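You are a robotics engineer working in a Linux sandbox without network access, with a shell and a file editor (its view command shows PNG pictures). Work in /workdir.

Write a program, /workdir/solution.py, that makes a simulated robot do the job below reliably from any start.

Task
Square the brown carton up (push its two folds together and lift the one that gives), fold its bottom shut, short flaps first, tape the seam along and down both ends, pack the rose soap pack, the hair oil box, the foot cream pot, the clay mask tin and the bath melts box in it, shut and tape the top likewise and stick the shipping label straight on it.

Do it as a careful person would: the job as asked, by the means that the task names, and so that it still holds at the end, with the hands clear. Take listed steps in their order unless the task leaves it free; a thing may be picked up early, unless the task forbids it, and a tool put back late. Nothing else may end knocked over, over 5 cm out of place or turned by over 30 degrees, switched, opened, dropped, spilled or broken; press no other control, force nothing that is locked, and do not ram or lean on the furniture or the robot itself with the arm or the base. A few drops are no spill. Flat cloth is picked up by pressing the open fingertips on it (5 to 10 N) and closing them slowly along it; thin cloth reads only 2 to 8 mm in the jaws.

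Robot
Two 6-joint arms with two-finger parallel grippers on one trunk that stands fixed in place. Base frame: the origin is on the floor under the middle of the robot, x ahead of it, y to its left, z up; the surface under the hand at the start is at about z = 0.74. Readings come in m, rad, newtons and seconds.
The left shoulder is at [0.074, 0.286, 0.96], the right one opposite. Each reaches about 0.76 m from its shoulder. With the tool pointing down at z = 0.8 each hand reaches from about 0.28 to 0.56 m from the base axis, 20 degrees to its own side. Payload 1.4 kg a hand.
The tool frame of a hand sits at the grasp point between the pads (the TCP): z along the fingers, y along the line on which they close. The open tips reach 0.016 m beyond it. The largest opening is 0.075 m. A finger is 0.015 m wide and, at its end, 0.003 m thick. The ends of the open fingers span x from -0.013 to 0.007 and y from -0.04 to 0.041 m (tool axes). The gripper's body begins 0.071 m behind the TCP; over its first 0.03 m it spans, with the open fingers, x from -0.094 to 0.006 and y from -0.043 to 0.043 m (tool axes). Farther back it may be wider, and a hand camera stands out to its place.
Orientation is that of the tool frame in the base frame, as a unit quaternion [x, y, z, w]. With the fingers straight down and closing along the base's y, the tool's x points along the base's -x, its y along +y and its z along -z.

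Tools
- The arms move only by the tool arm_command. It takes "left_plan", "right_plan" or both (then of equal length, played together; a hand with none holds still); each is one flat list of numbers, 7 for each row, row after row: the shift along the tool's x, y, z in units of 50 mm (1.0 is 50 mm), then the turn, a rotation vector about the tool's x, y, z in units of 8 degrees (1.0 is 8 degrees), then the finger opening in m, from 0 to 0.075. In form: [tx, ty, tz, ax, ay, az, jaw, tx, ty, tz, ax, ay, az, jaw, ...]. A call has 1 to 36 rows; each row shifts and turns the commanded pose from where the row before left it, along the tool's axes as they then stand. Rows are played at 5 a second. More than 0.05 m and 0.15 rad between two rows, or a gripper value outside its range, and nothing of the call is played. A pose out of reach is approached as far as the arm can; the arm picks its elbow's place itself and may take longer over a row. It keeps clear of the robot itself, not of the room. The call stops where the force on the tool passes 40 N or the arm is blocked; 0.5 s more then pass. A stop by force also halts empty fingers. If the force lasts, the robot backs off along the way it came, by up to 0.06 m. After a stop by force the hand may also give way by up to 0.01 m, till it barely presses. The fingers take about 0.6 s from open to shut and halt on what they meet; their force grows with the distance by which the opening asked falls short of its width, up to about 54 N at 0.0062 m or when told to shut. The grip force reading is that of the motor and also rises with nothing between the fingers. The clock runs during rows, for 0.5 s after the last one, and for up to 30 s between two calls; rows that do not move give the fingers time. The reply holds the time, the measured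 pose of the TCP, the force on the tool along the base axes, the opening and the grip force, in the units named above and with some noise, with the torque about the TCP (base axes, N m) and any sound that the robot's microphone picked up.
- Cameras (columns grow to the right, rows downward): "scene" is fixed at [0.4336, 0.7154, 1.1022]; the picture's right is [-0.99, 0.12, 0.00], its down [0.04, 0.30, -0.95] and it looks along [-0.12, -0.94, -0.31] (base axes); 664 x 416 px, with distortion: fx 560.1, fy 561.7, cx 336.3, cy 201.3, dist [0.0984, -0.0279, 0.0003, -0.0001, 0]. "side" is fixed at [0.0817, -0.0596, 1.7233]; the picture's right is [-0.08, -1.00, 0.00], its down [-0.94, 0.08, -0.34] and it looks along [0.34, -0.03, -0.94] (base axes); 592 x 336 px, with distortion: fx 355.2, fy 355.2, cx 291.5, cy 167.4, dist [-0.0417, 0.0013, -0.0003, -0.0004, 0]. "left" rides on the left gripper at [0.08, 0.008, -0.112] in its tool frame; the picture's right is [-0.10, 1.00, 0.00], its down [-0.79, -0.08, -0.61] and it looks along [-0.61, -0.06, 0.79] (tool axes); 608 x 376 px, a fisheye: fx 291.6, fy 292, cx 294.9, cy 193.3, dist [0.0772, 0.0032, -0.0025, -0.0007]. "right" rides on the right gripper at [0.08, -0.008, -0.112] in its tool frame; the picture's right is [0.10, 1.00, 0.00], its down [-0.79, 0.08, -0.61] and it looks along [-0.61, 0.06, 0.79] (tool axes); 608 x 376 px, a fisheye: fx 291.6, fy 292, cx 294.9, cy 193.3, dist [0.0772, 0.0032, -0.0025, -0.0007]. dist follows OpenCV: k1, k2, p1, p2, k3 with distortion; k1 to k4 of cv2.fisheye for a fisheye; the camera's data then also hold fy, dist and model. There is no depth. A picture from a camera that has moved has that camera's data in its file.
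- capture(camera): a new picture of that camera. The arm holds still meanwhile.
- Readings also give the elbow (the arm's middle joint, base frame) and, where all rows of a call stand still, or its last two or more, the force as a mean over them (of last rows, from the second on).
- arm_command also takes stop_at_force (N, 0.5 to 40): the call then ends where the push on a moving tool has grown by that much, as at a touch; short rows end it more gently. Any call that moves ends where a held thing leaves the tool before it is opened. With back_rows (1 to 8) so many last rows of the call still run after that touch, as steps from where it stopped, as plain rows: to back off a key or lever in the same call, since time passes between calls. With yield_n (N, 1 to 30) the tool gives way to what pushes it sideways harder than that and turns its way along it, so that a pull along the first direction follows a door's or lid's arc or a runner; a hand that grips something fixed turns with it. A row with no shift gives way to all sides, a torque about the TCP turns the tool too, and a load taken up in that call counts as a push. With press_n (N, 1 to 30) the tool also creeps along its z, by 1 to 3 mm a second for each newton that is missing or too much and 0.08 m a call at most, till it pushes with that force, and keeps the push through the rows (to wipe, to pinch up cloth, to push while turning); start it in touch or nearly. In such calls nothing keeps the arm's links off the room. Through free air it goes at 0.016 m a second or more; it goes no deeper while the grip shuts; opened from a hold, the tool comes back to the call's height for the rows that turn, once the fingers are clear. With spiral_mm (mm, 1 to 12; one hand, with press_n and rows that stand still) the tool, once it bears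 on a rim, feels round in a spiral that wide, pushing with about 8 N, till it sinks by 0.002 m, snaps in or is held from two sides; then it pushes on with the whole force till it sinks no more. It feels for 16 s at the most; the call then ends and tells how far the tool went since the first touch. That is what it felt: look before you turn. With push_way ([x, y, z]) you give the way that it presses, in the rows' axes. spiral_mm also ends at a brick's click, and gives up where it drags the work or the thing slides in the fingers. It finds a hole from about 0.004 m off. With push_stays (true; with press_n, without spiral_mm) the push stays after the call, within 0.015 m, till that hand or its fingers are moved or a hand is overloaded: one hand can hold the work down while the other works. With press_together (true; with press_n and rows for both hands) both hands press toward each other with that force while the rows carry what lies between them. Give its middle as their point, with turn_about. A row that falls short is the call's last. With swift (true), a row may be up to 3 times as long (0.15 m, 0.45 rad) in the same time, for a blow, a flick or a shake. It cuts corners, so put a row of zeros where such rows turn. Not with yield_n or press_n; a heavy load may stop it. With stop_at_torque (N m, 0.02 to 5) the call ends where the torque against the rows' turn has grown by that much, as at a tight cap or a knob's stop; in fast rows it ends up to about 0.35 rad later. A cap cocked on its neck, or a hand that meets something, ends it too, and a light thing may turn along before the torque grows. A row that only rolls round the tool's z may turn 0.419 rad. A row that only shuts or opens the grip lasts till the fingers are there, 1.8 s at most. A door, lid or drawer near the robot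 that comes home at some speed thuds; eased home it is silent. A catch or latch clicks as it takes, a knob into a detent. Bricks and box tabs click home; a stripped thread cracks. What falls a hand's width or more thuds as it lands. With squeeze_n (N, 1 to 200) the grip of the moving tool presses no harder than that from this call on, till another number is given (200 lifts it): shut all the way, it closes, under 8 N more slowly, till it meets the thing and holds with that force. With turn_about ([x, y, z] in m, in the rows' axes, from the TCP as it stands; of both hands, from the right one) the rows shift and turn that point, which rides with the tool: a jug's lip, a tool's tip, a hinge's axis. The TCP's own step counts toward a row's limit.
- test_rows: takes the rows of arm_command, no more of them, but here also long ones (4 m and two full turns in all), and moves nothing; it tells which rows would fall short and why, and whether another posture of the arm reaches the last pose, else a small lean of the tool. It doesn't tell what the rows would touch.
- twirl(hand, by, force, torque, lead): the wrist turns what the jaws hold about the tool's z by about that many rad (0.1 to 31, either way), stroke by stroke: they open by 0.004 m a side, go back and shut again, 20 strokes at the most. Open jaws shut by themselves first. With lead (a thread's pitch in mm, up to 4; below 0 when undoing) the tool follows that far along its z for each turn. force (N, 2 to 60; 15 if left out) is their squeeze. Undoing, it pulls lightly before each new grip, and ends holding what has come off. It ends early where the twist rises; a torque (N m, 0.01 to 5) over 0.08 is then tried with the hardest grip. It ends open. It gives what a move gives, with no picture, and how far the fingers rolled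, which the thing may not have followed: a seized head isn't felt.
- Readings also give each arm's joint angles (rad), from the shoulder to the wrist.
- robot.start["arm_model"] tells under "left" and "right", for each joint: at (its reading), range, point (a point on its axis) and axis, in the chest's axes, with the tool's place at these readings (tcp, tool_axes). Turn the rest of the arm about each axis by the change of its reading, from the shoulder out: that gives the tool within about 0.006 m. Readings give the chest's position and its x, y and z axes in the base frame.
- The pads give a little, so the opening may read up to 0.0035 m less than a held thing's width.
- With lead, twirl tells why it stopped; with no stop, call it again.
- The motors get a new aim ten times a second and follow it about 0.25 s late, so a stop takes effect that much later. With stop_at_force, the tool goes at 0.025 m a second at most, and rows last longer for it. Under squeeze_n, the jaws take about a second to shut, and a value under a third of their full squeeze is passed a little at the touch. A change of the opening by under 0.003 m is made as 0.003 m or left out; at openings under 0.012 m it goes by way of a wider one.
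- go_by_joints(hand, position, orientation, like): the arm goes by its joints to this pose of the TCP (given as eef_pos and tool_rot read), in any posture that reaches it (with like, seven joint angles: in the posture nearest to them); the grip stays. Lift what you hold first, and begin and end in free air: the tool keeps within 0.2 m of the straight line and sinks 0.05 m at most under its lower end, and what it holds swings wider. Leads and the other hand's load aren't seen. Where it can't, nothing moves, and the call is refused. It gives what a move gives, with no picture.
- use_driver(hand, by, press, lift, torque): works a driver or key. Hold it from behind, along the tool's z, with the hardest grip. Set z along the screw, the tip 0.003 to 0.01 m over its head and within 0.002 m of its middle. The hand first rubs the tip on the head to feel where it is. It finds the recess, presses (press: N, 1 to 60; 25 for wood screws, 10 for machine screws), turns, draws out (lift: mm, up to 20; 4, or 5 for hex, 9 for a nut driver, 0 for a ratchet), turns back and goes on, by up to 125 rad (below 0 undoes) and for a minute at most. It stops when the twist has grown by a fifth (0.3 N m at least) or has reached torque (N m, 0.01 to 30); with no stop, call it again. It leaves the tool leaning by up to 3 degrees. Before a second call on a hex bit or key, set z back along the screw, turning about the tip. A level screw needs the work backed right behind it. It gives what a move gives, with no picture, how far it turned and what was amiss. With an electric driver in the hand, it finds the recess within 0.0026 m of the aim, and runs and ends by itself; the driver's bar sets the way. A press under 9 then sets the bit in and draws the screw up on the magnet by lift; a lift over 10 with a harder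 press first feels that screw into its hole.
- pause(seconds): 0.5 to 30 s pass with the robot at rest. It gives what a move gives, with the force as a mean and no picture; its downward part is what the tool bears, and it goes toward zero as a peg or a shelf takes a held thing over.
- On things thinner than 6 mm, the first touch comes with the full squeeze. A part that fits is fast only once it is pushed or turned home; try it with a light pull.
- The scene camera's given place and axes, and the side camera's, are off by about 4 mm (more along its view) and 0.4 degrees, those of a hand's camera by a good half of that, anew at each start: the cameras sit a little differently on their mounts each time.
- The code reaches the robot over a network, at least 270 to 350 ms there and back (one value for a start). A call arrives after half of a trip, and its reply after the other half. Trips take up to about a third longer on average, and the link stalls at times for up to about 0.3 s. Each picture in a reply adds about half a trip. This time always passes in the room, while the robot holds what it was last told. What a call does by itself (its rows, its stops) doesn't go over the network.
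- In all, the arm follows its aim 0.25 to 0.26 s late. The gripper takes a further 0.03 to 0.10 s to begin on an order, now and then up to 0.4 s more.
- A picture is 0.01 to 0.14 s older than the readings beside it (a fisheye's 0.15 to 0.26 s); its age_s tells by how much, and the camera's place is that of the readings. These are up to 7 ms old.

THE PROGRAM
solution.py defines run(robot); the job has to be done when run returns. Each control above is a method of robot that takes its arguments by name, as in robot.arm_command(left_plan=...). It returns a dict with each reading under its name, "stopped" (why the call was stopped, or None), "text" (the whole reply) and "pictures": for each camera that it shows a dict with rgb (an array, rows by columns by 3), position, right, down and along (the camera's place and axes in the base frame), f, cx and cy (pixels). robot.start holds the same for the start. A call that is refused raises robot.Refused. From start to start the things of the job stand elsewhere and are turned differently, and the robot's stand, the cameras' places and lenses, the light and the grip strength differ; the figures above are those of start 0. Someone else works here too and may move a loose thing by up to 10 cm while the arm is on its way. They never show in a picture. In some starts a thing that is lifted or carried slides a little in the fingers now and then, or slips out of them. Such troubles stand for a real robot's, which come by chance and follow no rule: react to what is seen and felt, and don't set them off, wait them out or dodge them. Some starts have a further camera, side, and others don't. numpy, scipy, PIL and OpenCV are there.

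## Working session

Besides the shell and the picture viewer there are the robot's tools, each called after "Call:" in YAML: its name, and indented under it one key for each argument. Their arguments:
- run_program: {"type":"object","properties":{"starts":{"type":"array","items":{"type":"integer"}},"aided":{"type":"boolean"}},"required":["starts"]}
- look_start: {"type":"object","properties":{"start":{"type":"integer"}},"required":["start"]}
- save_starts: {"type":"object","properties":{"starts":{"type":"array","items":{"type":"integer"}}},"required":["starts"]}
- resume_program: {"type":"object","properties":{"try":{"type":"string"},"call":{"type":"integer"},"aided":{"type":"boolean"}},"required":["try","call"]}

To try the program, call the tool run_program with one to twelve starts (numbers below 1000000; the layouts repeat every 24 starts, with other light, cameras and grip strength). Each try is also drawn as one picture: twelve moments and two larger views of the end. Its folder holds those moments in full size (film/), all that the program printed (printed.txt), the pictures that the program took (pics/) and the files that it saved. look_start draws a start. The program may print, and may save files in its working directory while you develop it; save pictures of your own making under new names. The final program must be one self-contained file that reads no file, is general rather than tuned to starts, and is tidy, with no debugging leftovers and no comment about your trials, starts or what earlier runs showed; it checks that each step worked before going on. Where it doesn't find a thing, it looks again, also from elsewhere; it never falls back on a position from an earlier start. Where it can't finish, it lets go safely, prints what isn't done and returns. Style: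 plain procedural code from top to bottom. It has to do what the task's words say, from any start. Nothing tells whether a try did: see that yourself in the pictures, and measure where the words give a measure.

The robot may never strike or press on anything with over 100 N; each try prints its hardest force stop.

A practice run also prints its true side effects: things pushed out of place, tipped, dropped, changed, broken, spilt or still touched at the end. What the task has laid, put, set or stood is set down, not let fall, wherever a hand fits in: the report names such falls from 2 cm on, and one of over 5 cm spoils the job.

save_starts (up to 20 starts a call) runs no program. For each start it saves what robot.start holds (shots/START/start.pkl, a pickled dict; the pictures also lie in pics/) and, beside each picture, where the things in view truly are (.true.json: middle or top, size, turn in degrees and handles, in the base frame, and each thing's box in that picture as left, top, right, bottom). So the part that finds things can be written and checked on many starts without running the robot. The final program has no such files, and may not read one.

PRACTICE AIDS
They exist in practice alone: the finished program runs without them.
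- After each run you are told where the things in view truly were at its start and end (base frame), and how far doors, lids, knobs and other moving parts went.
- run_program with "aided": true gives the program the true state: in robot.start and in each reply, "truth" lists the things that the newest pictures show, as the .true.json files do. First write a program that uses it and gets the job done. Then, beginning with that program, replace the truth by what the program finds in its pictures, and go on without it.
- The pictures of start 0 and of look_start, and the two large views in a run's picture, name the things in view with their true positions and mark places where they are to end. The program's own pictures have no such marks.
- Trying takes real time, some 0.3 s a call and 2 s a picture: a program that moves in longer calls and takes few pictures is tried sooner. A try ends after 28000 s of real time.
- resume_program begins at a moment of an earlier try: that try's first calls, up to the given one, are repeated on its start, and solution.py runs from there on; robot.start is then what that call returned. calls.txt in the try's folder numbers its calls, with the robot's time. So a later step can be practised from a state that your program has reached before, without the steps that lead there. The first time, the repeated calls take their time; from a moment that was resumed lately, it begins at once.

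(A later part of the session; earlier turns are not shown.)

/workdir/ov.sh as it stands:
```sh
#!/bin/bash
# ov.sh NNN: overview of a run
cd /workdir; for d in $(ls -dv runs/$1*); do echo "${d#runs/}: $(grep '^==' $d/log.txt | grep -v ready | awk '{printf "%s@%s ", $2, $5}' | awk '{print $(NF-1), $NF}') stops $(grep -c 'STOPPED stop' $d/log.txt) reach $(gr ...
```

Call:
run_program:
  starts: [0,3,4,6,13,20,21,22]
  aided: true

```text
start 0: the program ran to its end; ended at 523 s after 217 calls; force stops 10, the hardest at 56 N; side effects: none; picture: runs/085_start0/film.png
truly, at the start (base frame, m): brown carton middle [0.355, -0.184, 0.742], turned -65.0 degrees; rose soap pack middle [0.277, 0.166, 0.754], turned -105.0 degrees; brown carton inside top [0.316, -0.201, 0.818], turned -65.0 degrees; hair oil box middle [0.352, 0.128, 0.757], turned -99.0 degrees; foot cream pot middle [0.267, -0.01, 0.759], turned 115.0 degrees; clay mask tin middle [0.46, -0.009, 0.754], turned 36.0 degrees; bath melts box middle [0.569, -0.179, 0.758], turned -163.0 degrees; shipping label middle [0.459, 0.178, 0.815], turned -87.0 degrees; brown carton left wall middle [0.342, -0.156, 0.748], turned to 2.0 degrees (shut 90.0, open 0.0); brown carton left bottom flap middle [0.267, -0.191, 0.748], turned to 0.0 degrees (shut 90.0, open 0.0); brown carton front bottom flap middle [0.276, -0.22, 0.742], turned to 0.0 degrees (shut 90.0, open 0.0); brown carton left top flap middle [0.417, -0.122, 0.748], turned to 0.0 degrees (shut 90.0, open 0.0); brown carton back wall middle [0.418, -0.32, 0.751], turned to 178.0 degrees (shut 90.0, open 0.0); brown carton front top flap middle [0.433, -0.147, 0.742], turned to 0.0 degrees (shut 90.0, open 0.0); brown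 carton back bottom flap middle [0.339, -0.356, 0.751], turned to 0.0 degrees (shut 90.0, open 0.0); brown carton back top flap middle [0.496, -0.283, 0.751], turned to 0.0 degrees (shut 90.0, open 0.0)
truly, at the end (base frame, m): brown carton middle [0.278, 0.014, 0.742], turned -65.0 degrees; rose soap pack middle [0.272, 0.179, 0.754], turned -107.0 degrees; brown carton inside top [0.239, -0.003, 0.819], turned -65.0 degrees; hair oil box middle [0.348, 0.207, 0.757], turned -99.0 degrees; foot cream pot middle [0.207, 0.127, 0.759], turned 107.0 degrees; clay mask tin middle [0.46, -0.009, 0.754], turned 36.0 degrees; bath melts box middle [0.569, -0.179, 0.758], turned -163.0 degrees; shipping label middle [0.459, 0.178, 0.815], turned -87.0 degrees; purple face cloth middle [0.302, 0.384, 0.768], its own corners [[0.325, 0.497, 0.743], [0.361, 0.38, 0.745], [0.268, 0.27, 0.743], [0.366, 0.402, 0.786]], 21% lying open; teal tape gun middle [0.405, -0.524, 0.769], turned 19.0 degrees; brown carton back bottom flap middle [0.257, -0.148, 0.802], turned to 0.0 degrees (shut 90.0, open 0.0); brown carton right bottom flap middle [0.276, -0.179, 0.77], turned to -0.0 degrees (shut 90.0, open 0.0); brown carton right wall middle [0.351, -0.145, 0.77], turned to 22.0 degrees (shut 90.0, open 0.0); brown carton back wall middle [0.336, -0.112, 0.802], turned to 158.0 degrees (shut 90.0, open 0.0); blue sleep shorts middle [0.557, 0.356, 0.772], its own corners (two of the hem, then the upper outer ends) [[0.605, 0.316, 0.741], [0.585, 0.426, 0.741], [0.608, 0.443, 0.766], [0.648, 0.313, 0.745]], the middle of its top edge [0.565, 0.441, 0.785], 19% lying open; sponge middle [0.28, -0.8, 0.856]
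truly, parts that move: brown carton left wall turns from 90 (shut) to 0 (open) degrees: 2 at the start, 2 to 69.4 on the way, 22 at the end; brown carton left bottom flap turns from 90 (shut) to 0 (open) degrees: 0 at the start, 0 to 1.3 on the way, 1.3 at the end; brown carton front bottom flap turns from 90 (shut) to 0 (open) degrees: 0 at the start, -0.1 to 0 on the way, -0.1 at the end; brown carton left top flap turns from 90 (shut) to 0 (open) degrees: 0 at the start, 0 to 0.8 on the way, 0.8 at the end; brown carton back wall turns from 90 (shut) to 0 (open) degrees: 178 at the start, 110.6 to 178 on the way, 158 at the end; brown carton front top flap turns from 90 (shut) to 0 (open) degrees: 0 at the start, 0 to 0.2 on the way, 0.2 at the end; brown carton back bottom flap turns from 90 (shut) to 0 (open) degrees: 0 at the start, 0 to 0 on the way, 0 at the end; brown carton back top flap turns from 90 (shut) to 0 (open) degrees: 0 at the start, 0 to 0 on the way, 0 at the end
Trouble: the carton is not seen.
Trouble: the carton is not seen.
Not done: square the carton up, fold the short bottom flaps, fold the long bottom flaps, tape the bottom, turn the carton over, open its top, pack the rose soap pack, pack the hair oil box, pack the foot cream pot, pack the clay mask tin, pack the bath melts box, fold the short top flaps, fold the long top flaps, tape the top, stick the label on, put the tape gun back, draw the hands back.

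start 3: the program ran to its end; ended at 471 s after 210 calls; force stops 5, the hardest at 51 N; side effects: none; picture: runs/085_start3/film.png
truly, at the start (base frame, m): brown carton middle [0.375, -0.105, 0.742], turned -90.0 degrees; rose soap pack middle [0.257, 0.204, 0.754], turned 66.0 degrees; brown carton inside top [0.333, -0.105, 0.818], turned -90.0 degrees; hair oil box middle [0.394, 0.24, 0.757], turned -119.0 degrees; foot cream pot middle [0.347, 0.14, 0.759], turned 87.0 degrees; clay mask tin middle [0.451, 0.057, 0.754], turned 37.0 degrees; bath melts box middle [0.544, 0.042, 0.758], turned -46.0 degrees; shipping label middle [0.522, 0.182, 0.815], turned -78.0 degrees; purple face cloth middle [0.302, 0.435, 0.768], its own corners [[0.325, 0.547, 0.743], [0.36, 0.43, 0.745], [0.268, 0.32, 0.743], [0.366, 0.452, 0.786]], 21% lying open; brown carton left bottom flap middle [0.293, -0.075, 0.748], turned to 0.0 degrees (shut 90.0, open 0.0); brown carton front bottom flap middle [0.289, -0.105, 0.742], turned to 0.0 degrees (shut 90.0, open 0.0); brown carton left wall middle [0.375, -0.075, 0.748], turned to 2.0 degrees (shut 90.0, open 0.0); brown carton back bottom flap middle [0.289, -0.255, 0.751], turned to 0.0 degrees (shut 90.0, open 0.0); brown carton left top flap middle [0.457, -0.075, 0.748], turned to 0.0 degrees (shut 90.0, open 0.0); brown carton back wall middle [0.375, -0.255, 0.751], turned to 178.0 degrees (shut 90.0, open 0.0); brown carton front top flap middle [0.461, -0.105, 0.742], turned to 0.0 degrees (shut 90.0, open 0.0)
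truly, at the end (base frame, m): brown carton middle [0.347, 0.164, 0.771], turned -81.0 degrees; rose soap pack middle [0.253, 0.24, 0.754], turned 70.0 degrees; brown carton inside top [0.309, 0.136, 0.845], turned -81.0 degrees; hair oil box middle [0.398, 0.259, 0.757], turned -127.0 degrees; foot cream pot middle [0.337, 0.249, 0.759], turned 87.0 degrees; clay mask tin middle [0.44, 0.239, 0.754], turned 30.0 degrees; bath melts box middle [0.545, 0.043, 0.758], turned -49.0 degrees; shipping label middle [0.522, 0.182, 0.815], turned -78.0 degrees; purple face cloth middle [0.302, 0.435, 0.768], its own corners [[0.325, 0.547, 0.743], [0.36, 0.43, 0.745], [0.268, 0.32, 0.743], [0.366, 0.452, 0.786]], 21% lying open; teal tape gun middle [0.408, -0.442, 0.769], turned 15.0 degrees; brown carton left bottom flap middle [0.261, 0.177, 0.815], turned to 0.1 degrees (shut 90.0, open 0.0); brown carton left wall middle [0.342, 0.19, 0.815], turned to 24.9 degrees (shut 90.0, open 0.0); brown carton left top flap middle [0.424, 0.204, 0.816], turned to -0.8 degrees (shut 90.0, open 0.0); sponge middle [0.28, -0.75, 0.856]; brown carton front bottom flap middle [0.262, 0.15, 0.771], turned to 0.2 degrees (shut 90.0, open 0.0); brown carton front top flap middle [0.432, 0.178, 0.772], turned to 1.1 degrees (shut 90.0, open 0.0)
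truly, parts that move: brown carton left bottom flap turns from 90 (shut) to 0 (open) degrees: 0 at the start, 0 to 0.1 on the way, 0.1 at the end; brown carton front bottom flap turns from 90 (shut) to 0 (open) degrees: 0 at the start, 0 to 0.2 on the way, 0.2 at the end; brown carton left wall turns from 90 (shut) to 0 (open) degrees: 2 at the start, 2 to 73.5 on the way, 24.9 at the end; brown carton back bottom flap turns from 90 (shut) to 0 (open) degrees: 0 at the start, 0 to 0 on the way, 0 at the end; brown carton left top flap turns from 90 (shut) to 0 (open) degrees: 0 at the start, -0.8 to 0.3 on the way, -0.8 at the end; brown carton back wall turns from 90 (shut) to 0 (open) degrees: 178 at the start, 106.5 to 178 on the way, 155.1 at the end; brown carton front top flap turns from 90 (shut) to 0 (open) degrees: 0 at the start, 0 to 1.1 on the way, 1.1 at the end; brown carton back top flap turns from 90 (shut) to 0 (open) degrees: 0 at the start, 0 to 0 on the way, 0 at the end
Trouble: the carton is not seen.
Not done: square the carton up, fold the short bottom flaps, fold the long bottom flaps, tape the bottom, turn the carton over, open its top, pack the rose soap pack, pack the hair oil box, pack the foot cream pot, pack the clay mask tin, pack the bath melts box, fold the short top flaps, fold the long top flaps, tape the top, stick the label on, put the tape gun back, draw the hands back.

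start 4: the program ran to its end; ended at 399 s after 174 calls; force stops 3, the hardest at 52 N; side effects: none; picture: runs/085_start4/film.png
truly, at the start (base frame, m): brown carton middle [0.425, -0.255, 0.742], turned -90.0 degrees; rose soap pack middle [0.322, 0.071, 0.754], turned 162.0 degrees; brown carton inside top [0.383, -0.255, 0.818], turned -90.0 degrees; hair oil box middle [0.45, 0.06, 0.757], turned 96.0 degrees; foot cream pot middle [0.307, -0.035, 0.759], turned 71.0 degrees; clay mask tin middle [0.439, -0.099, 0.754], turned 64.0 degrees; bath melts box middle [0.675, -0.049, 0.758], turned -158.0 degrees; shipping label middle [0.54, 0.015, 0.815], turned -90.0 degrees; brown carton left bottom flap middle [0.343, -0.225, 0.748], turned to 0.0 degrees (shut 90.0, open 0.0); brown carton front bottom flap middle [0.339, -0.255, 0.742], turned to 0.0 degrees (shut 90.0, open 0.0); purple face cloth middle [0.352, 0.284, 0.768], its own corners [[0.375, 0.397, 0.743], [0.411, 0.28, 0.745], [0.318, 0.17, 0.743], [0.416, 0.302, 0.786]], 21% lying open; brown carton left wall middle [0.425, -0.225, 0.748], turned to 2.0 degrees (shut 90.0, open 0.0); brown carton back bottom flap middle [0.339, -0.405, 0.751], turned to 0.0 degrees (shut 90.0, open 0.0); brown carton right bottom flap middle [0.343, -0.435, 0.744], turned to -0.0 degrees (shut 90.0, open 0.0); brown carton back wall middle [0.425, -0.405, 0.751], turned to 178.0 degrees (shut 90.0, open 0.0); brown carton left top flap middle [0.507, -0.225, 0.748], turned to 0.0 degrees (shut 90.0, open 0.0)
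truly, at the end (base frame, m): brown carton middle [0.425, -0.142, 0.742], turned -90.0 degrees; rose soap pack middle [0.322, 0.071, 0.754], turned 162.0 degrees; brown carton inside top [0.383, -0.142, 0.818], turned -90.0 degrees; hair oil box middle [0.453, 0.074, 0.757], turned 95.0 degrees; foot cream pot middle [0.31, 0.004, 0.759], turned 75.0 degrees; clay mask tin middle [0.432, 0.002, 0.754], turned 62.0 degrees; bath melts box middle [0.675, -0.049, 0.758], turned -158.0 degrees; shipping label middle [0.543, 0.026, 0.815], turned -95.0 degrees; brown carton back bottom flap middle [0.339, -0.285, 0.791], turned to 0.0 degrees (shut 90.0, open 0.0); brown carton right bottom flap middle [0.343, -0.319, 0.764], turned to -0.1 degrees (shut 90.0, open 0.0); purple face cloth middle [0.352, 0.284, 0.768], its own corners [[0.375, 0.397, 0.743], [0.411, 0.28, 0.745], [0.318, 0.17, 0.743], [0.416, 0.302, 0.786]], 21% lying open; brown carton back wall middle [0.426, -0.285, 0.791], turned to 162.4 degrees (shut 90.0, open 0.0); brown carton right wall middle [0.426, -0.319, 0.765], turned to 17.6 degrees (shut 90.0, open 0.0); brown carton back top flap middle [0.512, -0.285, 0.791], turned to 0.0 degrees (shut 90.0, open 0.0); brown carton right top flap middle [0.508, -0.319, 0.764], turned to -0.1 degrees (shut 90.0, open 0.0); teal tape gun middle [0.459, -0.626, 0.769], turned 10.0 degrees
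truly, parts that move: brown carton left bottom flap turns from 90 (shut) to 0 (open) degrees: 0 at the start, 0 to 0.3 on the way, 0.3 at the end; brown carton front bottom flap turns from 90 (shut) to 0 (open) degrees: 0 at the start, 0 to 0 on the way, 0 at the end; brown carton left wall turns from 90 (shut) to 0 (open) degrees: 2 at the start, 2 to 59.2 on the way, 17.6 at the end; brown carton back bottom flap turns from 90 (shut) to 0 (open) degrees: 0 at the start, 0 to 0 on the way, 0 at the end; brown carton right bottom flap turns from 90 (shut) to 0 (open) degrees: -0 at the start, -0.1 to -0 on the way, -0.1 at the end; brown carton back wall turns from 90 (shut) to 0 (open) degrees: 178 at the start, 120.9 to 178 on the way, 162.4 at the end; brown carton left top flap turns from 90 (shut) to 0 (open) degrees: 0 at the start, 0 to 1.1 on the way, 1.1 at the end; brown carton front top flap turns from 90 (shut) to 0 (open) degrees: 0 at the start, -0.1 to 0 on the way, -0.1 at the end
Trouble: the carton is not seen.
Not done: square the carton up, fold the short bottom flaps, fold the long bottom flaps, tape the bottom, turn the carton over, open its top, pack the rose soap pack, pack the hair oil box, pack the foot cream pot, pack the clay mask tin, pack the bath melts box, fold the short top flaps, fold the long top flaps, tape the top, stick the label on, put the tape gun back, draw the hands back.

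start 6: the program ran to its end; ended at 345 s after 138 calls; force stops 2, the hardest at 47 N; side effects: none; picture: runs/085_start6/film.png
truly, at the start (base frame, m): brown carton middle [0.525, -0.155, 0.742], turned -90.0 degrees; rose soap pack middle [0.443, 0.167, 0.754], turned 77.0 degrees; brown carton inside top [0.483, -0.155, 0.818], turned -90.0 degrees; hair oil box middle [0.535, 0.183, 0.757], turned 78.0 degrees; foot cream pot middle [0.4, -0.02, 0.759], turned -7.0 degrees; clay mask tin middle [0.543, 0.063, 0.754], turned 20.0 degrees; bath melts box middle [0.421, 0.079, 0.758], turned 4.0 degrees; shipping label middle [0.64, 0.115, 0.815], turned -90.0 degrees; purple face cloth middle [0.452, 0.385, 0.768], its own corners [[0.475, 0.497, 0.743], [0.511, 0.38, 0.745], [0.418, 0.271, 0.743], [0.516, 0.402, 0.786]], 21% lying open; brown carton left bottom flap middle [0.443, -0.125, 0.748], turned to 0.0 degrees (shut 90.0, open 0.0); brown carton front bottom flap middle [0.439, -0.155, 0.742], turned to 0.0 degrees (shut 90.0, open 0.0); brown carton back bottom flap middle [0.439, -0.305, 0.751], turned to 0.0 degrees (shut 90.0, open 0.0); brown carton left wall middle [0.525, -0.125, 0.748], turned to 2.0 degrees (shut 90.0, open 0.0); brown carton right bottom flap middle [0.443, -0.335, 0.744], turned to -0.0 degrees (shut 90.0, open 0.0); brown carton back wall middle [0.525, -0.305, 0.751], turned to 178.0 degrees (shut 90.0, open 0.0); brown carton left top flap middle [0.607, -0.125, 0.748], turned to 0.0 degrees (shut 90.0, open 0.0)
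truly, at the end (base frame, m): brown carton middle [0.501, -0.057, 0.742], turned -86.0 degrees; rose soap pack middle [0.443, 0.167, 0.754], turned 77.0 degrees; brown carton inside top [0.459, -0.06, 0.818], turned -86.0 degrees; hair oil box middle [0.535, 0.183, 0.757], turned 78.0 degrees; foot cream pot middle [0.365, 0.08, 0.759], turned -17.0 degrees; clay mask tin middle [0.54, 0.085, 0.754], turned 6.0 degrees; bath melts box middle [0.423, 0.092, 0.758], turned -14.0 degrees; shipping label middle [0.64, 0.115, 0.815], turned -90.0 degrees; purple face cloth middle [0.452, 0.385, 0.768], its own corners [[0.475, 0.497, 0.743], [0.511, 0.38, 0.745], [0.418, 0.271, 0.743], [0.516, 0.402, 0.786]], 21% lying open; brown carton back bottom flap middle [0.425, -0.207, 0.786], turned to 0.0 degrees (shut 90.0, open 0.0); brown carton right bottom flap middle [0.431, -0.24, 0.762], turned to -0.1 degrees (shut 90.0, open 0.0); brown carton right wall middle [0.513, -0.234, 0.762], turned to 15.4 degrees (shut 90.0, open 0.0); brown carton back wall middle [0.511, -0.201, 0.786], turned to 164.6 degrees (shut 90.0, open 0.0); teal tape gun middle [0.559, -0.526, 0.769], turned 10.0 degrees; soap dish middle [0.1, -0.8, 0.852], turned -180.0 degrees; sponge middle [0.43, -0.8, 0.856]
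truly, parts that move: brown carton left bottom flap turns from 90 (shut) to 0 (open) degrees: 0 at the start, 0 to 0.9 on the way, 0.9 at the end; brown carton front bottom flap turns from 90 (shut) to 0 (open) degrees: 0 at the start, 0 to 0.1 on the way, 0.1 at the end; brown carton back bottom flap turns from 90 (shut) to 0 (open) degrees: 0 at the start, 0 to 0 on the way, 0 at the end; brown carton left wall turns from 90 (shut) to 0 (open) degrees: 2 at the start, 2 to 59.2 on the way, 15.4 at the end; brown carton right bottom flap turns from 90 (shut) to 0 (open) degrees: -0 at the start, -0.1 to -0 on the way, -0.1 at the end; brown carton back wall turns from 90 (shut) to 0 (open) degrees: 178 at the start, 120.8 to 178 on the way, 164.6 at the end; brown carton left top flap turns from 90 (shut) to 0 (open) degrees: 0 at the start, -2.1 to 0 on the way, -1.2 at the end; brown carton right wall turns from 90 (shut) to 0 (open) degrees: 2 at the start, 2 to 59.2 on the way, 15.4 at the end
Trouble: the carton is not seen.
Not done: square the carton up, fold the short bottom flaps, fold the long bottom flaps, tape the bottom, turn the carton over, open its top, pack the rose soap pack, pack the hair oil box, pack the foot cream pot, pack the clay mask tin, pack the bath melts box, fold the short top flaps, fold the long top flaps, tape the top, stick the label on, put the tape gun back, draw the hands back.

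start 13: the program ran to its end; ended at 428 s after 181 calls; force stops 4, the hardest at 50 N; side effects: none; picture: runs/085_start13/film.png
truly, at the start (base frame, m): brown carton middle [0.325, -0.255, 0.742], turned -90.0 degrees; rose soap pack middle [0.238, 0.093, 0.754], turned -129.0 degrees; brown carton inside top [0.283, -0.255, 0.818], turned -90.0 degrees; hair oil box middle [0.363, 0.101, 0.757], turned -93.0 degrees; foot cream pot middle [0.404, -0.108, 0.759], turned 154.0 degrees; clay mask tin middle [0.241, -0.004, 0.754], turned 39.0 degrees; bath melts box middle [0.582, -0.062, 0.758], turned -176.0 degrees; shipping label middle [0.44, 0.015, 0.815], turned -90.0 degrees; brown carton left wall middle [0.325, -0.225, 0.748], turned to 2.0 degrees (shut 90.0, open 0.0); purple face cloth middle [0.252, 0.284, 0.768], its own corners [[0.275, 0.397, 0.743], [0.311, 0.28, 0.745], [0.218, 0.17, 0.743], [0.316, 0.302, 0.786]], 21% lying open; brown carton left bottom flap middle [0.243, -0.225, 0.748], turned to 0.0 degrees (shut 90.0, open 0.0); brown carton front bottom flap middle [0.239, -0.255, 0.742], turned to 0.0 degrees (shut 90.0, open 0.0); brown carton left top flap middle [0.407, -0.225, 0.748], turned to 0.0 degrees (shut 90.0, open 0.0); brown carton front top flap middle [0.411, -0.255, 0.742], turned to 0.0 degrees (shut 90.0, open 0.0); brown carton back wall middle [0.325, -0.405, 0.751], turned to 178.0 degrees (shut 90.0, open 0.0); brown carton back bottom flap middle [0.239, -0.405, 0.751], turned to 0.0 degrees (shut 90.0, open 0.0)
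truly, at the end (base frame, m): brown carton middle [0.321, -0.088, 0.742], turned -90.0 degrees; rose soap pack middle [0.233, 0.105, 0.754], turned -142.0 degrees; brown carton inside top [0.278, -0.088, 0.818], turned -90.0 degrees; hair oil box middle [0.354, 0.072, 0.757], turned -92.0 degrees; foot cream pot middle [0.284, 0.176, 0.759], turned 154.0 degrees; clay mask tin middle [0.243, 0.048, 0.754], turned 45.0 degrees; bath melts box middle [0.312, 0.05, 0.758], turned -91.0 degrees; shipping label middle [0.458, 0.073, 0.815], turned -105.0 degrees; purple face cloth middle [0.251, 0.285, 0.768], its own corners [[0.276, 0.397, 0.743], [0.311, 0.28, 0.745], [0.214, 0.173, 0.743], [0.316, 0.301, 0.786]], 22% lying open; brown carton back bottom flap middle [0.234, -0.231, 0.792], turned to 0.0 degrees (shut 90.0, open 0.0); brown carton right bottom flap middle [0.238, -0.265, 0.765], turned to -0.0 degrees (shut 90.0, open 0.0); brown carton back wall middle [0.321, -0.231, 0.792], turned to 161.8 degrees (shut 90.0, open 0.0); brown carton right wall middle [0.321, -0.265, 0.765], turned to 18.2 degrees (shut 90.0, open 0.0); brown carton back top flap middle [0.407, -0.231, 0.792], turned to 0.0 degrees (shut 90.0, open 0.0); brown carton right top flap middle [0.403, -0.265, 0.765], turned to -0.1 degrees (shut 90.0, open 0.0); teal tape gun middle [0.359, -0.626, 0.769], turned 10.0 degrees
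truly, parts that move: brown carton left wall turns from 90 (shut) to 0 (open) degrees: 2 at the start, 2 to 57.9 on the way, 18.2 at the end; brown carton left bottom flap turns from 90 (shut) to 0 (open) degrees: 0 at the start, 0 to 0.7 on the way, 0.4 at the end; brown carton front bottom flap turns from 90 (shut) to 0 (open) degrees: 0 at the start, 0 to 0.7 on the way, 0.7 at the end; brown carton left top flap turns from 90 (shut) to 0 (open) degrees: 0 at the start, 0 to 0.8 on the way, 0.8 at the end; brown carton front top flap turns from 90 (shut) to 0 (open) degrees: 0 at the start, 0 to 0.3 on the way, 0.3 at the end; brown carton back wall turns from 90 (shut) to 0 (open) degrees: 178 at the start, 122.1 to 178 on the way, 161.8 at the end; brown carton back bottom flap turns from 90 (shut) to 0 (open) degrees: 0 at the start, 0 to 0 on the way, 0 at the end; brown carton back top flap turns from 90 (shut) to 0 (open) degrees: 0 at the start, 0 to 0 on the way, 0 at the end
Trouble: the carton is not seen.
Not done: square the carton up, fold the short bottom flaps, fold the long bottom flaps, tape the bottom, turn the carton over, open its top, pack the rose soap pack, pack the hair oil box, pack the foot cream pot, pack the clay mask tin, pack the bath melts box, fold the short top flaps, fold the long top flaps, tape the top, stick the label on, put the tape gun back, draw the hands back.

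start 20: the program ran to its end; ended at 252 s after 93 calls; force stops 0; side effects: none; picture: runs/085_start20/film.png
truly, at the start (base frame, m): brown carton middle [0.464, -0.145, 0.742], turned -70.0 degrees; rose soap pack middle [0.452, 0.07, 0.754], turned -65.0 degrees; brown carton inside top [0.424, -0.159, 0.818], turned -70.0 degrees; hair oil box middle [0.439, 0.172, 0.757], turned 12.0 degrees; foot cream pot middle [0.335, 0.149, 0.759], turned -119.0 degrees; clay mask tin middle [0.413, 0.253, 0.754], turned -99.0 degrees; bath melts box middle [0.601, 0.05, 0.758], turned 72.0 degrees; shipping label middle [0.571, 0.207, 0.815], turned -88.0 degrees; brown carton left bottom flap middle [0.376, -0.145, 0.748], turned to 0.0 degrees (shut 90.0, open 0.0); brown carton front bottom flap middle [0.383, -0.174, 0.742], turned to 0.0 degrees (shut 90.0, open 0.0); brown carton left wall middle [0.454, -0.116, 0.748], turned to 2.0 degrees (shut 90.0, open 0.0); label feeder middle [0.597, 0.208, 0.777], turned -88.0 degrees; purple face cloth middle [0.402, 0.435, 0.768], its own corners [[0.425, 0.547, 0.743], [0.46, 0.43, 0.745], [0.368, 0.321, 0.743], [0.466, 0.452, 0.786]], 21% lying open; brown carton back bottom flap middle [0.434, -0.315, 0.751], turned to 0.0 degrees (shut 90.0, open 0.0); brown carton left top flap middle [0.531, -0.088, 0.748], turned to 0.0 degrees (shut 90.0, open 0.0); brown carton front top flap middle [0.545, -0.115, 0.742], turned to 0.0 degrees (shut 90.0, open 0.0)
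truly, at the end (base frame, m): brown carton middle [0.47, -0.143, 0.742], turned -74.0 degrees; rose soap pack middle [0.452, 0.07, 0.754], turned -65.0 degrees; brown carton inside top [0.429, -0.154, 0.818], turned -74.0 degrees; hair oil box middle [0.439, 0.172, 0.757], turned 12.0 degrees; foot cream pot middle [0.335, 0.149, 0.759], turned -119.0 degrees; clay mask tin middle [0.413, 0.253, 0.754], turned -99.0 degrees; bath melts box middle [0.601, 0.05, 0.758], turned 72.0 degrees; shipping label middle [0.571, 0.207, 0.815], turned -88.0 degrees; purple face cloth middle [0.402, 0.435, 0.768], its own corners [[0.425, 0.547, 0.743], [0.46, 0.43, 0.745], [0.368, 0.321, 0.743], [0.466, 0.452, 0.786]], 21% lying open; brown carton back bottom flap middle [0.428, -0.311, 0.751], turned to 0.0 degrees (shut 90.0, open 0.0); brown carton right bottom flap middle [0.441, -0.338, 0.744], turned to 0.0 degrees (shut 90.0, open 0.0); teal tape gun middle [0.492, -0.478, 0.769], turned 2.0 degrees; sponge middle [0.38, -0.75, 0.856]; brown carton front bottom flap middle [0.387, -0.167, 0.742], turned to -0.0 degrees (shut 90.0, open 0.0); brown carton back wall middle [0.511, -0.287, 0.751], turned to 178.0 degrees (shut 90.0, open 0.0); brown carton right wall middle [0.52, -0.316, 0.744], turned to 2.0 degrees (shut 90.0, open 0.0)
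truly, parts that move: brown carton left bottom flap turns from 90 (shut) to 0 (open) degrees: 0 at the start, 0 to 0 on the way, 0 at the end; brown carton front bottom flap turns from 90 (shut) to 0 (open) degrees: 0 at the start, 0 to 0 on the way, -0 at the end; brown carton left wall turns from 90 (shut) to 0 (open) degrees: 2 at the start, 2 to 2 on the way, 2 at the end; brown carton back bottom flap turns from 90 (shut) to 0 (open) degrees: 0 at the start, 0 to 0 on the way, 0 at the end; brown carton left top flap turns from 90 (shut) to 0 (open) degrees: 0 at the start, 0 to 0 on the way, 0 at the end; brown carton front top flap turns from 90 (shut) to 0 (open) degrees: 0 at the start, 0 to 0 on the way, 0 at the end; brown carton back wall turns from 90 (shut) to 0 (open) degrees: 178 at the start, 178 to 178 on the way, 178 at the end; brown carton right bottom flap turns from 90 (shut) to 0 (open) degrees: -0 at the start, -0 to -0 on the way, 0 at the end
Trouble: a place is out of reach of the right arm.
Trouble: a place is out of reach of the right arm.
Trouble: a place is out of reach of the right arm.
Not done: square the carton up, fold the short bottom flaps, fold the long bottom flaps, tape the bottom, turn the carton over, open its top, pack the rose soap pack, pack the hair oil box, pack the foot cream pot, pack the clay mask tin, pack the bath melts box, fold the short top flaps, fold the long top flaps, tape the top, stick the label on, put the tape gun back, draw the hands back.

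start 21: the program ran to its end; ended at 800 s after 266 calls; force stops 0; side effects: none; picture: runs/085_start21/film.png
truly, at the start (base frame, m): brown carton middle [0.425, -0.055, 0.742], turned -90.0 degrees; rose soap pack middle [0.282, 0.244, 0.754], turned -91.0 degrees; brown carton inside top [0.383, -0.055, 0.818], turned -90.0 degrees; hair oil box middle [0.371, 0.323, 0.757], turned -178.0 degrees; foot cream pot middle [0.379, 0.224, 0.759], turned 116.0 degrees; clay mask tin middle [0.375, 0.123, 0.754], turned 92.0 degrees; bath melts box middle [0.611, 0.04, 0.758], turned -162.0 degrees; shipping label middle [0.54, 0.215, 0.815], turned -90.0 degrees; brown carton left bottom flap middle [0.343, -0.025, 0.748], turned to 0.0 degrees (shut 90.0, open 0.0); brown carton front bottom flap middle [0.339, -0.055, 0.742], turned to 0.0 degrees (shut 90.0, open 0.0); purple face cloth middle [0.352, 0.485, 0.768], its own corners [[0.375, 0.597, 0.743], [0.41, 0.48, 0.745], [0.318, 0.37, 0.743], [0.416, 0.502, 0.786]], 21% lying open; brown carton back bottom flap middle [0.339, -0.205, 0.751], turned to 0.0 degrees (shut 90.0, open 0.0); brown carton left wall middle [0.425, -0.025, 0.748], turned to 2.0 degrees (shut 90.0, open 0.0); brown carton right bottom flap middle [0.343, -0.235, 0.744], turned to -0.0 degrees (shut 90.0, open 0.0); brown carton back wall middle [0.425, -0.205, 0.751], turned to 178.0 degrees (shut 90.0, open 0.0); brown carton left top flap middle [0.507, -0.025, 0.748], turned to 0.0 degrees (shut 90.0, open 0.0)
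truly, at the end (base frame, m): brown carton middle [0.425, -0.055, 0.742], turned -90.0 degrees; rose soap pack middle [0.282, 0.244, 0.754], turned -91.0 degrees; brown carton inside top [0.383, -0.055, 0.818], turned -90.0 degrees; hair oil box middle [0.371, 0.323, 0.757], turned -178.0 degrees; foot cream pot middle [0.379, 0.224, 0.759], turned 116.0 degrees; clay mask tin middle [0.375, 0.123, 0.754], turned 92.0 degrees; bath melts box middle [0.611, 0.04, 0.758], turned -162.0 degrees; shipping label middle [0.54, 0.215, 0.815], turned -90.0 degrees; purple face cloth middle [0.352, 0.485, 0.768], its own corners [[0.375, 0.597, 0.743], [0.41, 0.48, 0.745], [0.318, 0.37, 0.743], [0.416, 0.502, 0.786]], 21% lying open; sponge middle [0.33, -0.7, 0.856]; brown carton right bottom flap middle [0.343, -0.235, 0.744], turned to -0.0 degrees (shut 90.0, open 0.0); teal tape gun middle [0.459, -0.426, 0.769], turned 10.0 degrees; brown carton back bottom flap middle [0.339, -0.205, 0.751], turned to 0.0 degrees (shut 90.0, open 0.0); soap dispenser pump middle [0.2, -0.79, 0.998], slid to -0.0 (shut 0.0, open 0.013); brown carton back wall middle [0.425, -0.205, 0.751], turned to 178.0 degrees (shut 90.0, open 0.0); soap dispenser middle [0.19, -0.79, 0.908], turned -180.0 degrees
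truly, parts that move: brown carton left bottom flap turns from 90 (shut) to 0 (open) degrees: 0 at the start, 0 to 0 on the way, 0 at the end; brown carton front bottom flap turns from 90 (shut) to 0 (open) degrees: 0 at the start, 0 to 0 on the way, 0 at the end; brown carton back bottom flap turns from 90 (shut) to 0 (open) degrees: 0 at the start, 0 to 0 on the way, 0 at the end; brown carton left wall turns from 90 (shut) to 0 (open) degrees: 2 at the start, 2 to 2 on the way, 2 at the end; brown carton right bottom flap turns from 90 (shut) to 0 (open) degrees: -0 at the start, -0 to -0 on the way, -0 at the end; brown carton back wall turns from 90 (shut) to 0 (open) degrees: 178 at the start, 178 to 178 on the way, 178 at the end; brown carton left top flap turns from 90 (shut) to 0 (open) degrees: 0 at the start, 0 to 0 on the way, 0 at the end; soap dispenser pump slides from 0 (shut) to 13 (open) mm: -0 at the start, -0 to -0 on the way, -0 at the end
Trouble: the hair oil box is not seen.
Trouble: the hair oil box is not seen.
Trouble: the hair oil box is not seen.
Not done: find the things, bring the goods within reach, square the carton up, fold the short bottom flaps, fold the long bottom flaps, tape the bottom, turn the carton over, open its top, pack the rose soap pack, pack the hair oil box, pack the foot cream pot, pack the clay mask tin, pack the bath melts box, fold the short top flaps, fold the long top flaps, tape the top, stick the label on, put the tape gun back, draw the hands back.

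start 22: the program ran to its end; ended at 414 s after 175 calls; force stops 3, the hardest at 46 N; side effects: none; picture: runs/085_start22/film.png
truly, at the start (base frame, m): brown carton middle [0.433, -0.277, 0.742], turned -79.0 degrees; rose soap pack middle [0.391, 0.014, 0.754], turned 91.0 degrees; brown carton inside top [0.392, -0.285, 0.818], turned -79.0 degrees; hair oil box middle [0.48, 0.063, 0.757], turned 90.0 degrees; foot cream pot middle [0.339, -0.07, 0.759], turned -80.0 degrees; clay mask tin middle [0.514, -0.079, 0.754], turned -90.0 degrees; bath melts box middle [0.6, -0.117, 0.758], turned -136.0 degrees; shipping label middle [0.547, 0.026, 0.815], turned -90.0 degrees; brown carton front bottom flap middle [0.349, -0.293, 0.742], turned to 0.0 degrees (shut 90.0, open 0.0); brown carton left bottom flap middle [0.347, -0.262, 0.748], turned to 0.0 degrees (shut 90.0, open 0.0); brown carton back bottom flap middle [0.376, -0.44, 0.751], turned to 0.0 degrees (shut 90.0, open 0.0); purple face cloth middle [0.402, 0.284, 0.768], its own corners [[0.425, 0.397, 0.743], [0.461, 0.28, 0.745], [0.368, 0.17, 0.743], [0.466, 0.302, 0.786]], 21% lying open; brown carton left wall middle [0.428, -0.247, 0.748], turned to 2.0 degrees (shut 90.0, open 0.0); brown carton right bottom flap middle [0.386, -0.469, 0.744], turned to -0.0 degrees (shut 90.0, open 0.0); brown carton back wall middle [0.461, -0.424, 0.751], turned to 178.0 degrees (shut 90.0, open 0.0); brown carton right wall middle [0.467, -0.454, 0.744], turned to 2.0 degrees (shut 90.0, open 0.0)
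truly, at the end (base frame, m): brown carton middle [0.411, -0.153, 0.742], turned -77.0 degrees; rose soap pack middle [0.391, 0.014, 0.754], turned 91.0 degrees; brown carton inside top [0.37, -0.162, 0.818], turned -77.0 degrees; hair oil box middle [0.502, 0.146, 0.757], turned 101.0 degrees; foot cream pot middle [0.33, -0.037, 0.759], turned -85.0 degrees; clay mask tin middle [0.4, 0.128, 0.754], turned -150.0 degrees; bath melts box middle [0.6, -0.117, 0.758], turned -136.0 degrees; shipping label middle [0.547, 0.026, 0.815], turned -90.0 degrees; brown carton back bottom flap middle [0.359, -0.31, 0.794], turned to 0.0 degrees (shut 90.0, open 0.0); brown carton right bottom flap middle [0.37, -0.343, 0.766], turned to -0.1 degrees (shut 90.0, open 0.0); purple face cloth middle [0.403, 0.284, 0.768], its own corners [[0.425, 0.397, 0.743], [0.461, 0.28, 0.745], [0.368, 0.17, 0.743], [0.466, 0.302, 0.786]], 21% lying open; brown carton back wall middle [0.443, -0.291, 0.794], turned to 161.0 degrees (shut 90.0, open 0.0); brown carton right wall middle [0.45, -0.325, 0.766], turned to 19.0 degrees (shut 90.0, open 0.0); brown carton front bottom flap middle [0.327, -0.172, 0.742], turned to 0.0 degrees (shut 90.0, open 0.0); brown carton left bottom flap middle [0.323, -0.137, 0.77], turned to 0.0 degrees (shut 90.0, open 0.0); brown carton back top flap middle [0.527, -0.272, 0.794], turned to 0.0 degrees (shut 90.0, open 0.0)
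truly, parts that move: brown carton front bottom flap turns from 90 (shut) to 0 (open) degrees: 0 at the start, 0 to 0 on the way, 0 at the end; brown carton left bottom flap turns from 90 (shut) to 0 (open) degrees: 0 at the start, 0 to 0 on the way, 0 at the end; brown carton back bottom flap turns from 90 (shut) to 0 (open) degrees: 0 at the start, 0 to 0 on the way, 0 at the end; brown carton left wall turns from 90 (shut) to 0 (open) degrees: 2 at the start, 2 to 58.6 on the way, 19 at the end; brown carton right bottom flap turns from 90 (shut) to 0 (open) degrees: -0 at the start, -0.1 to -0 on the way, -0.1 at the end; brown carton back wall turns from 90 (shut) to 0 (open) degrees: 178 at the start, 121.4 to 178 on the way, 161 at the end; brown carton right wall turns from 90 (shut) to 0 (open) degrees: 2 at the start, 2 to 58.6 on the way, 19 at the end; brown carton left top flap turns from 90 (shut) to 0 (open) degrees: 0 at the start, 0 to 0 on the way, 0 at the end
Trouble: the carton is not seen.
Not done: square the carton up, fold the short bottom flaps, fold the long bottom flaps, tape the bottom, turn the carton over, open its top, pack the rose soap pack, pack the hair oil box, pack the foot cream pot, pack the clay mask tin, pack the bath melts box, fold the short top flaps, fold the long top flaps, tape the top, stick the label on, put the tape gun back, draw the hands back.
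```

```bash
cd /workdir; ./ov.sh 085
```

```text
085_start0: 0@61 1@61 stops 10 reach 9
    after 1: TROUBLE [148] the carton is not seen
    after 1: TROUBLE [200] the carton is not seen
085_start3: 0@61 1@61 stops 5 reach 3
    after 1: TROUBLE [193] the carton is not seen
085_start4: 0@57 1@93 stops 3 reach 0
    after 1: TROUBLE [157] the carton is not seen
085_start6: 0@57 1@57 stops 2 reach 0
    after 1: TROUBLE [121] the carton is not seen
085_start13: 0@67 1@103 stops 4 reach 3
    after 1: TROUBLE [164] the carton is not seen
085_start20: 0@57 1@57 stops 0 reach 3
    after 1: TROUBLE [84] a place is out of reach of the right arm
    after 1: TROUBLE [88] a place is out of reach of the right arm
    after 1: TROUBLE [91] a place is out of reach of the right arm
085_start21:  stops 0 reach 18
    after : TROUBLE [89] the hair oil box is not seen
    after : TROUBLE [177] the hair oil box is not seen
    after : TROUBLE [265] the hair oil box is not seen
085_start22: 0@57 1@96 stops 3 reach 0
    after 1: TROUBLE [158] the carton is not seen
```

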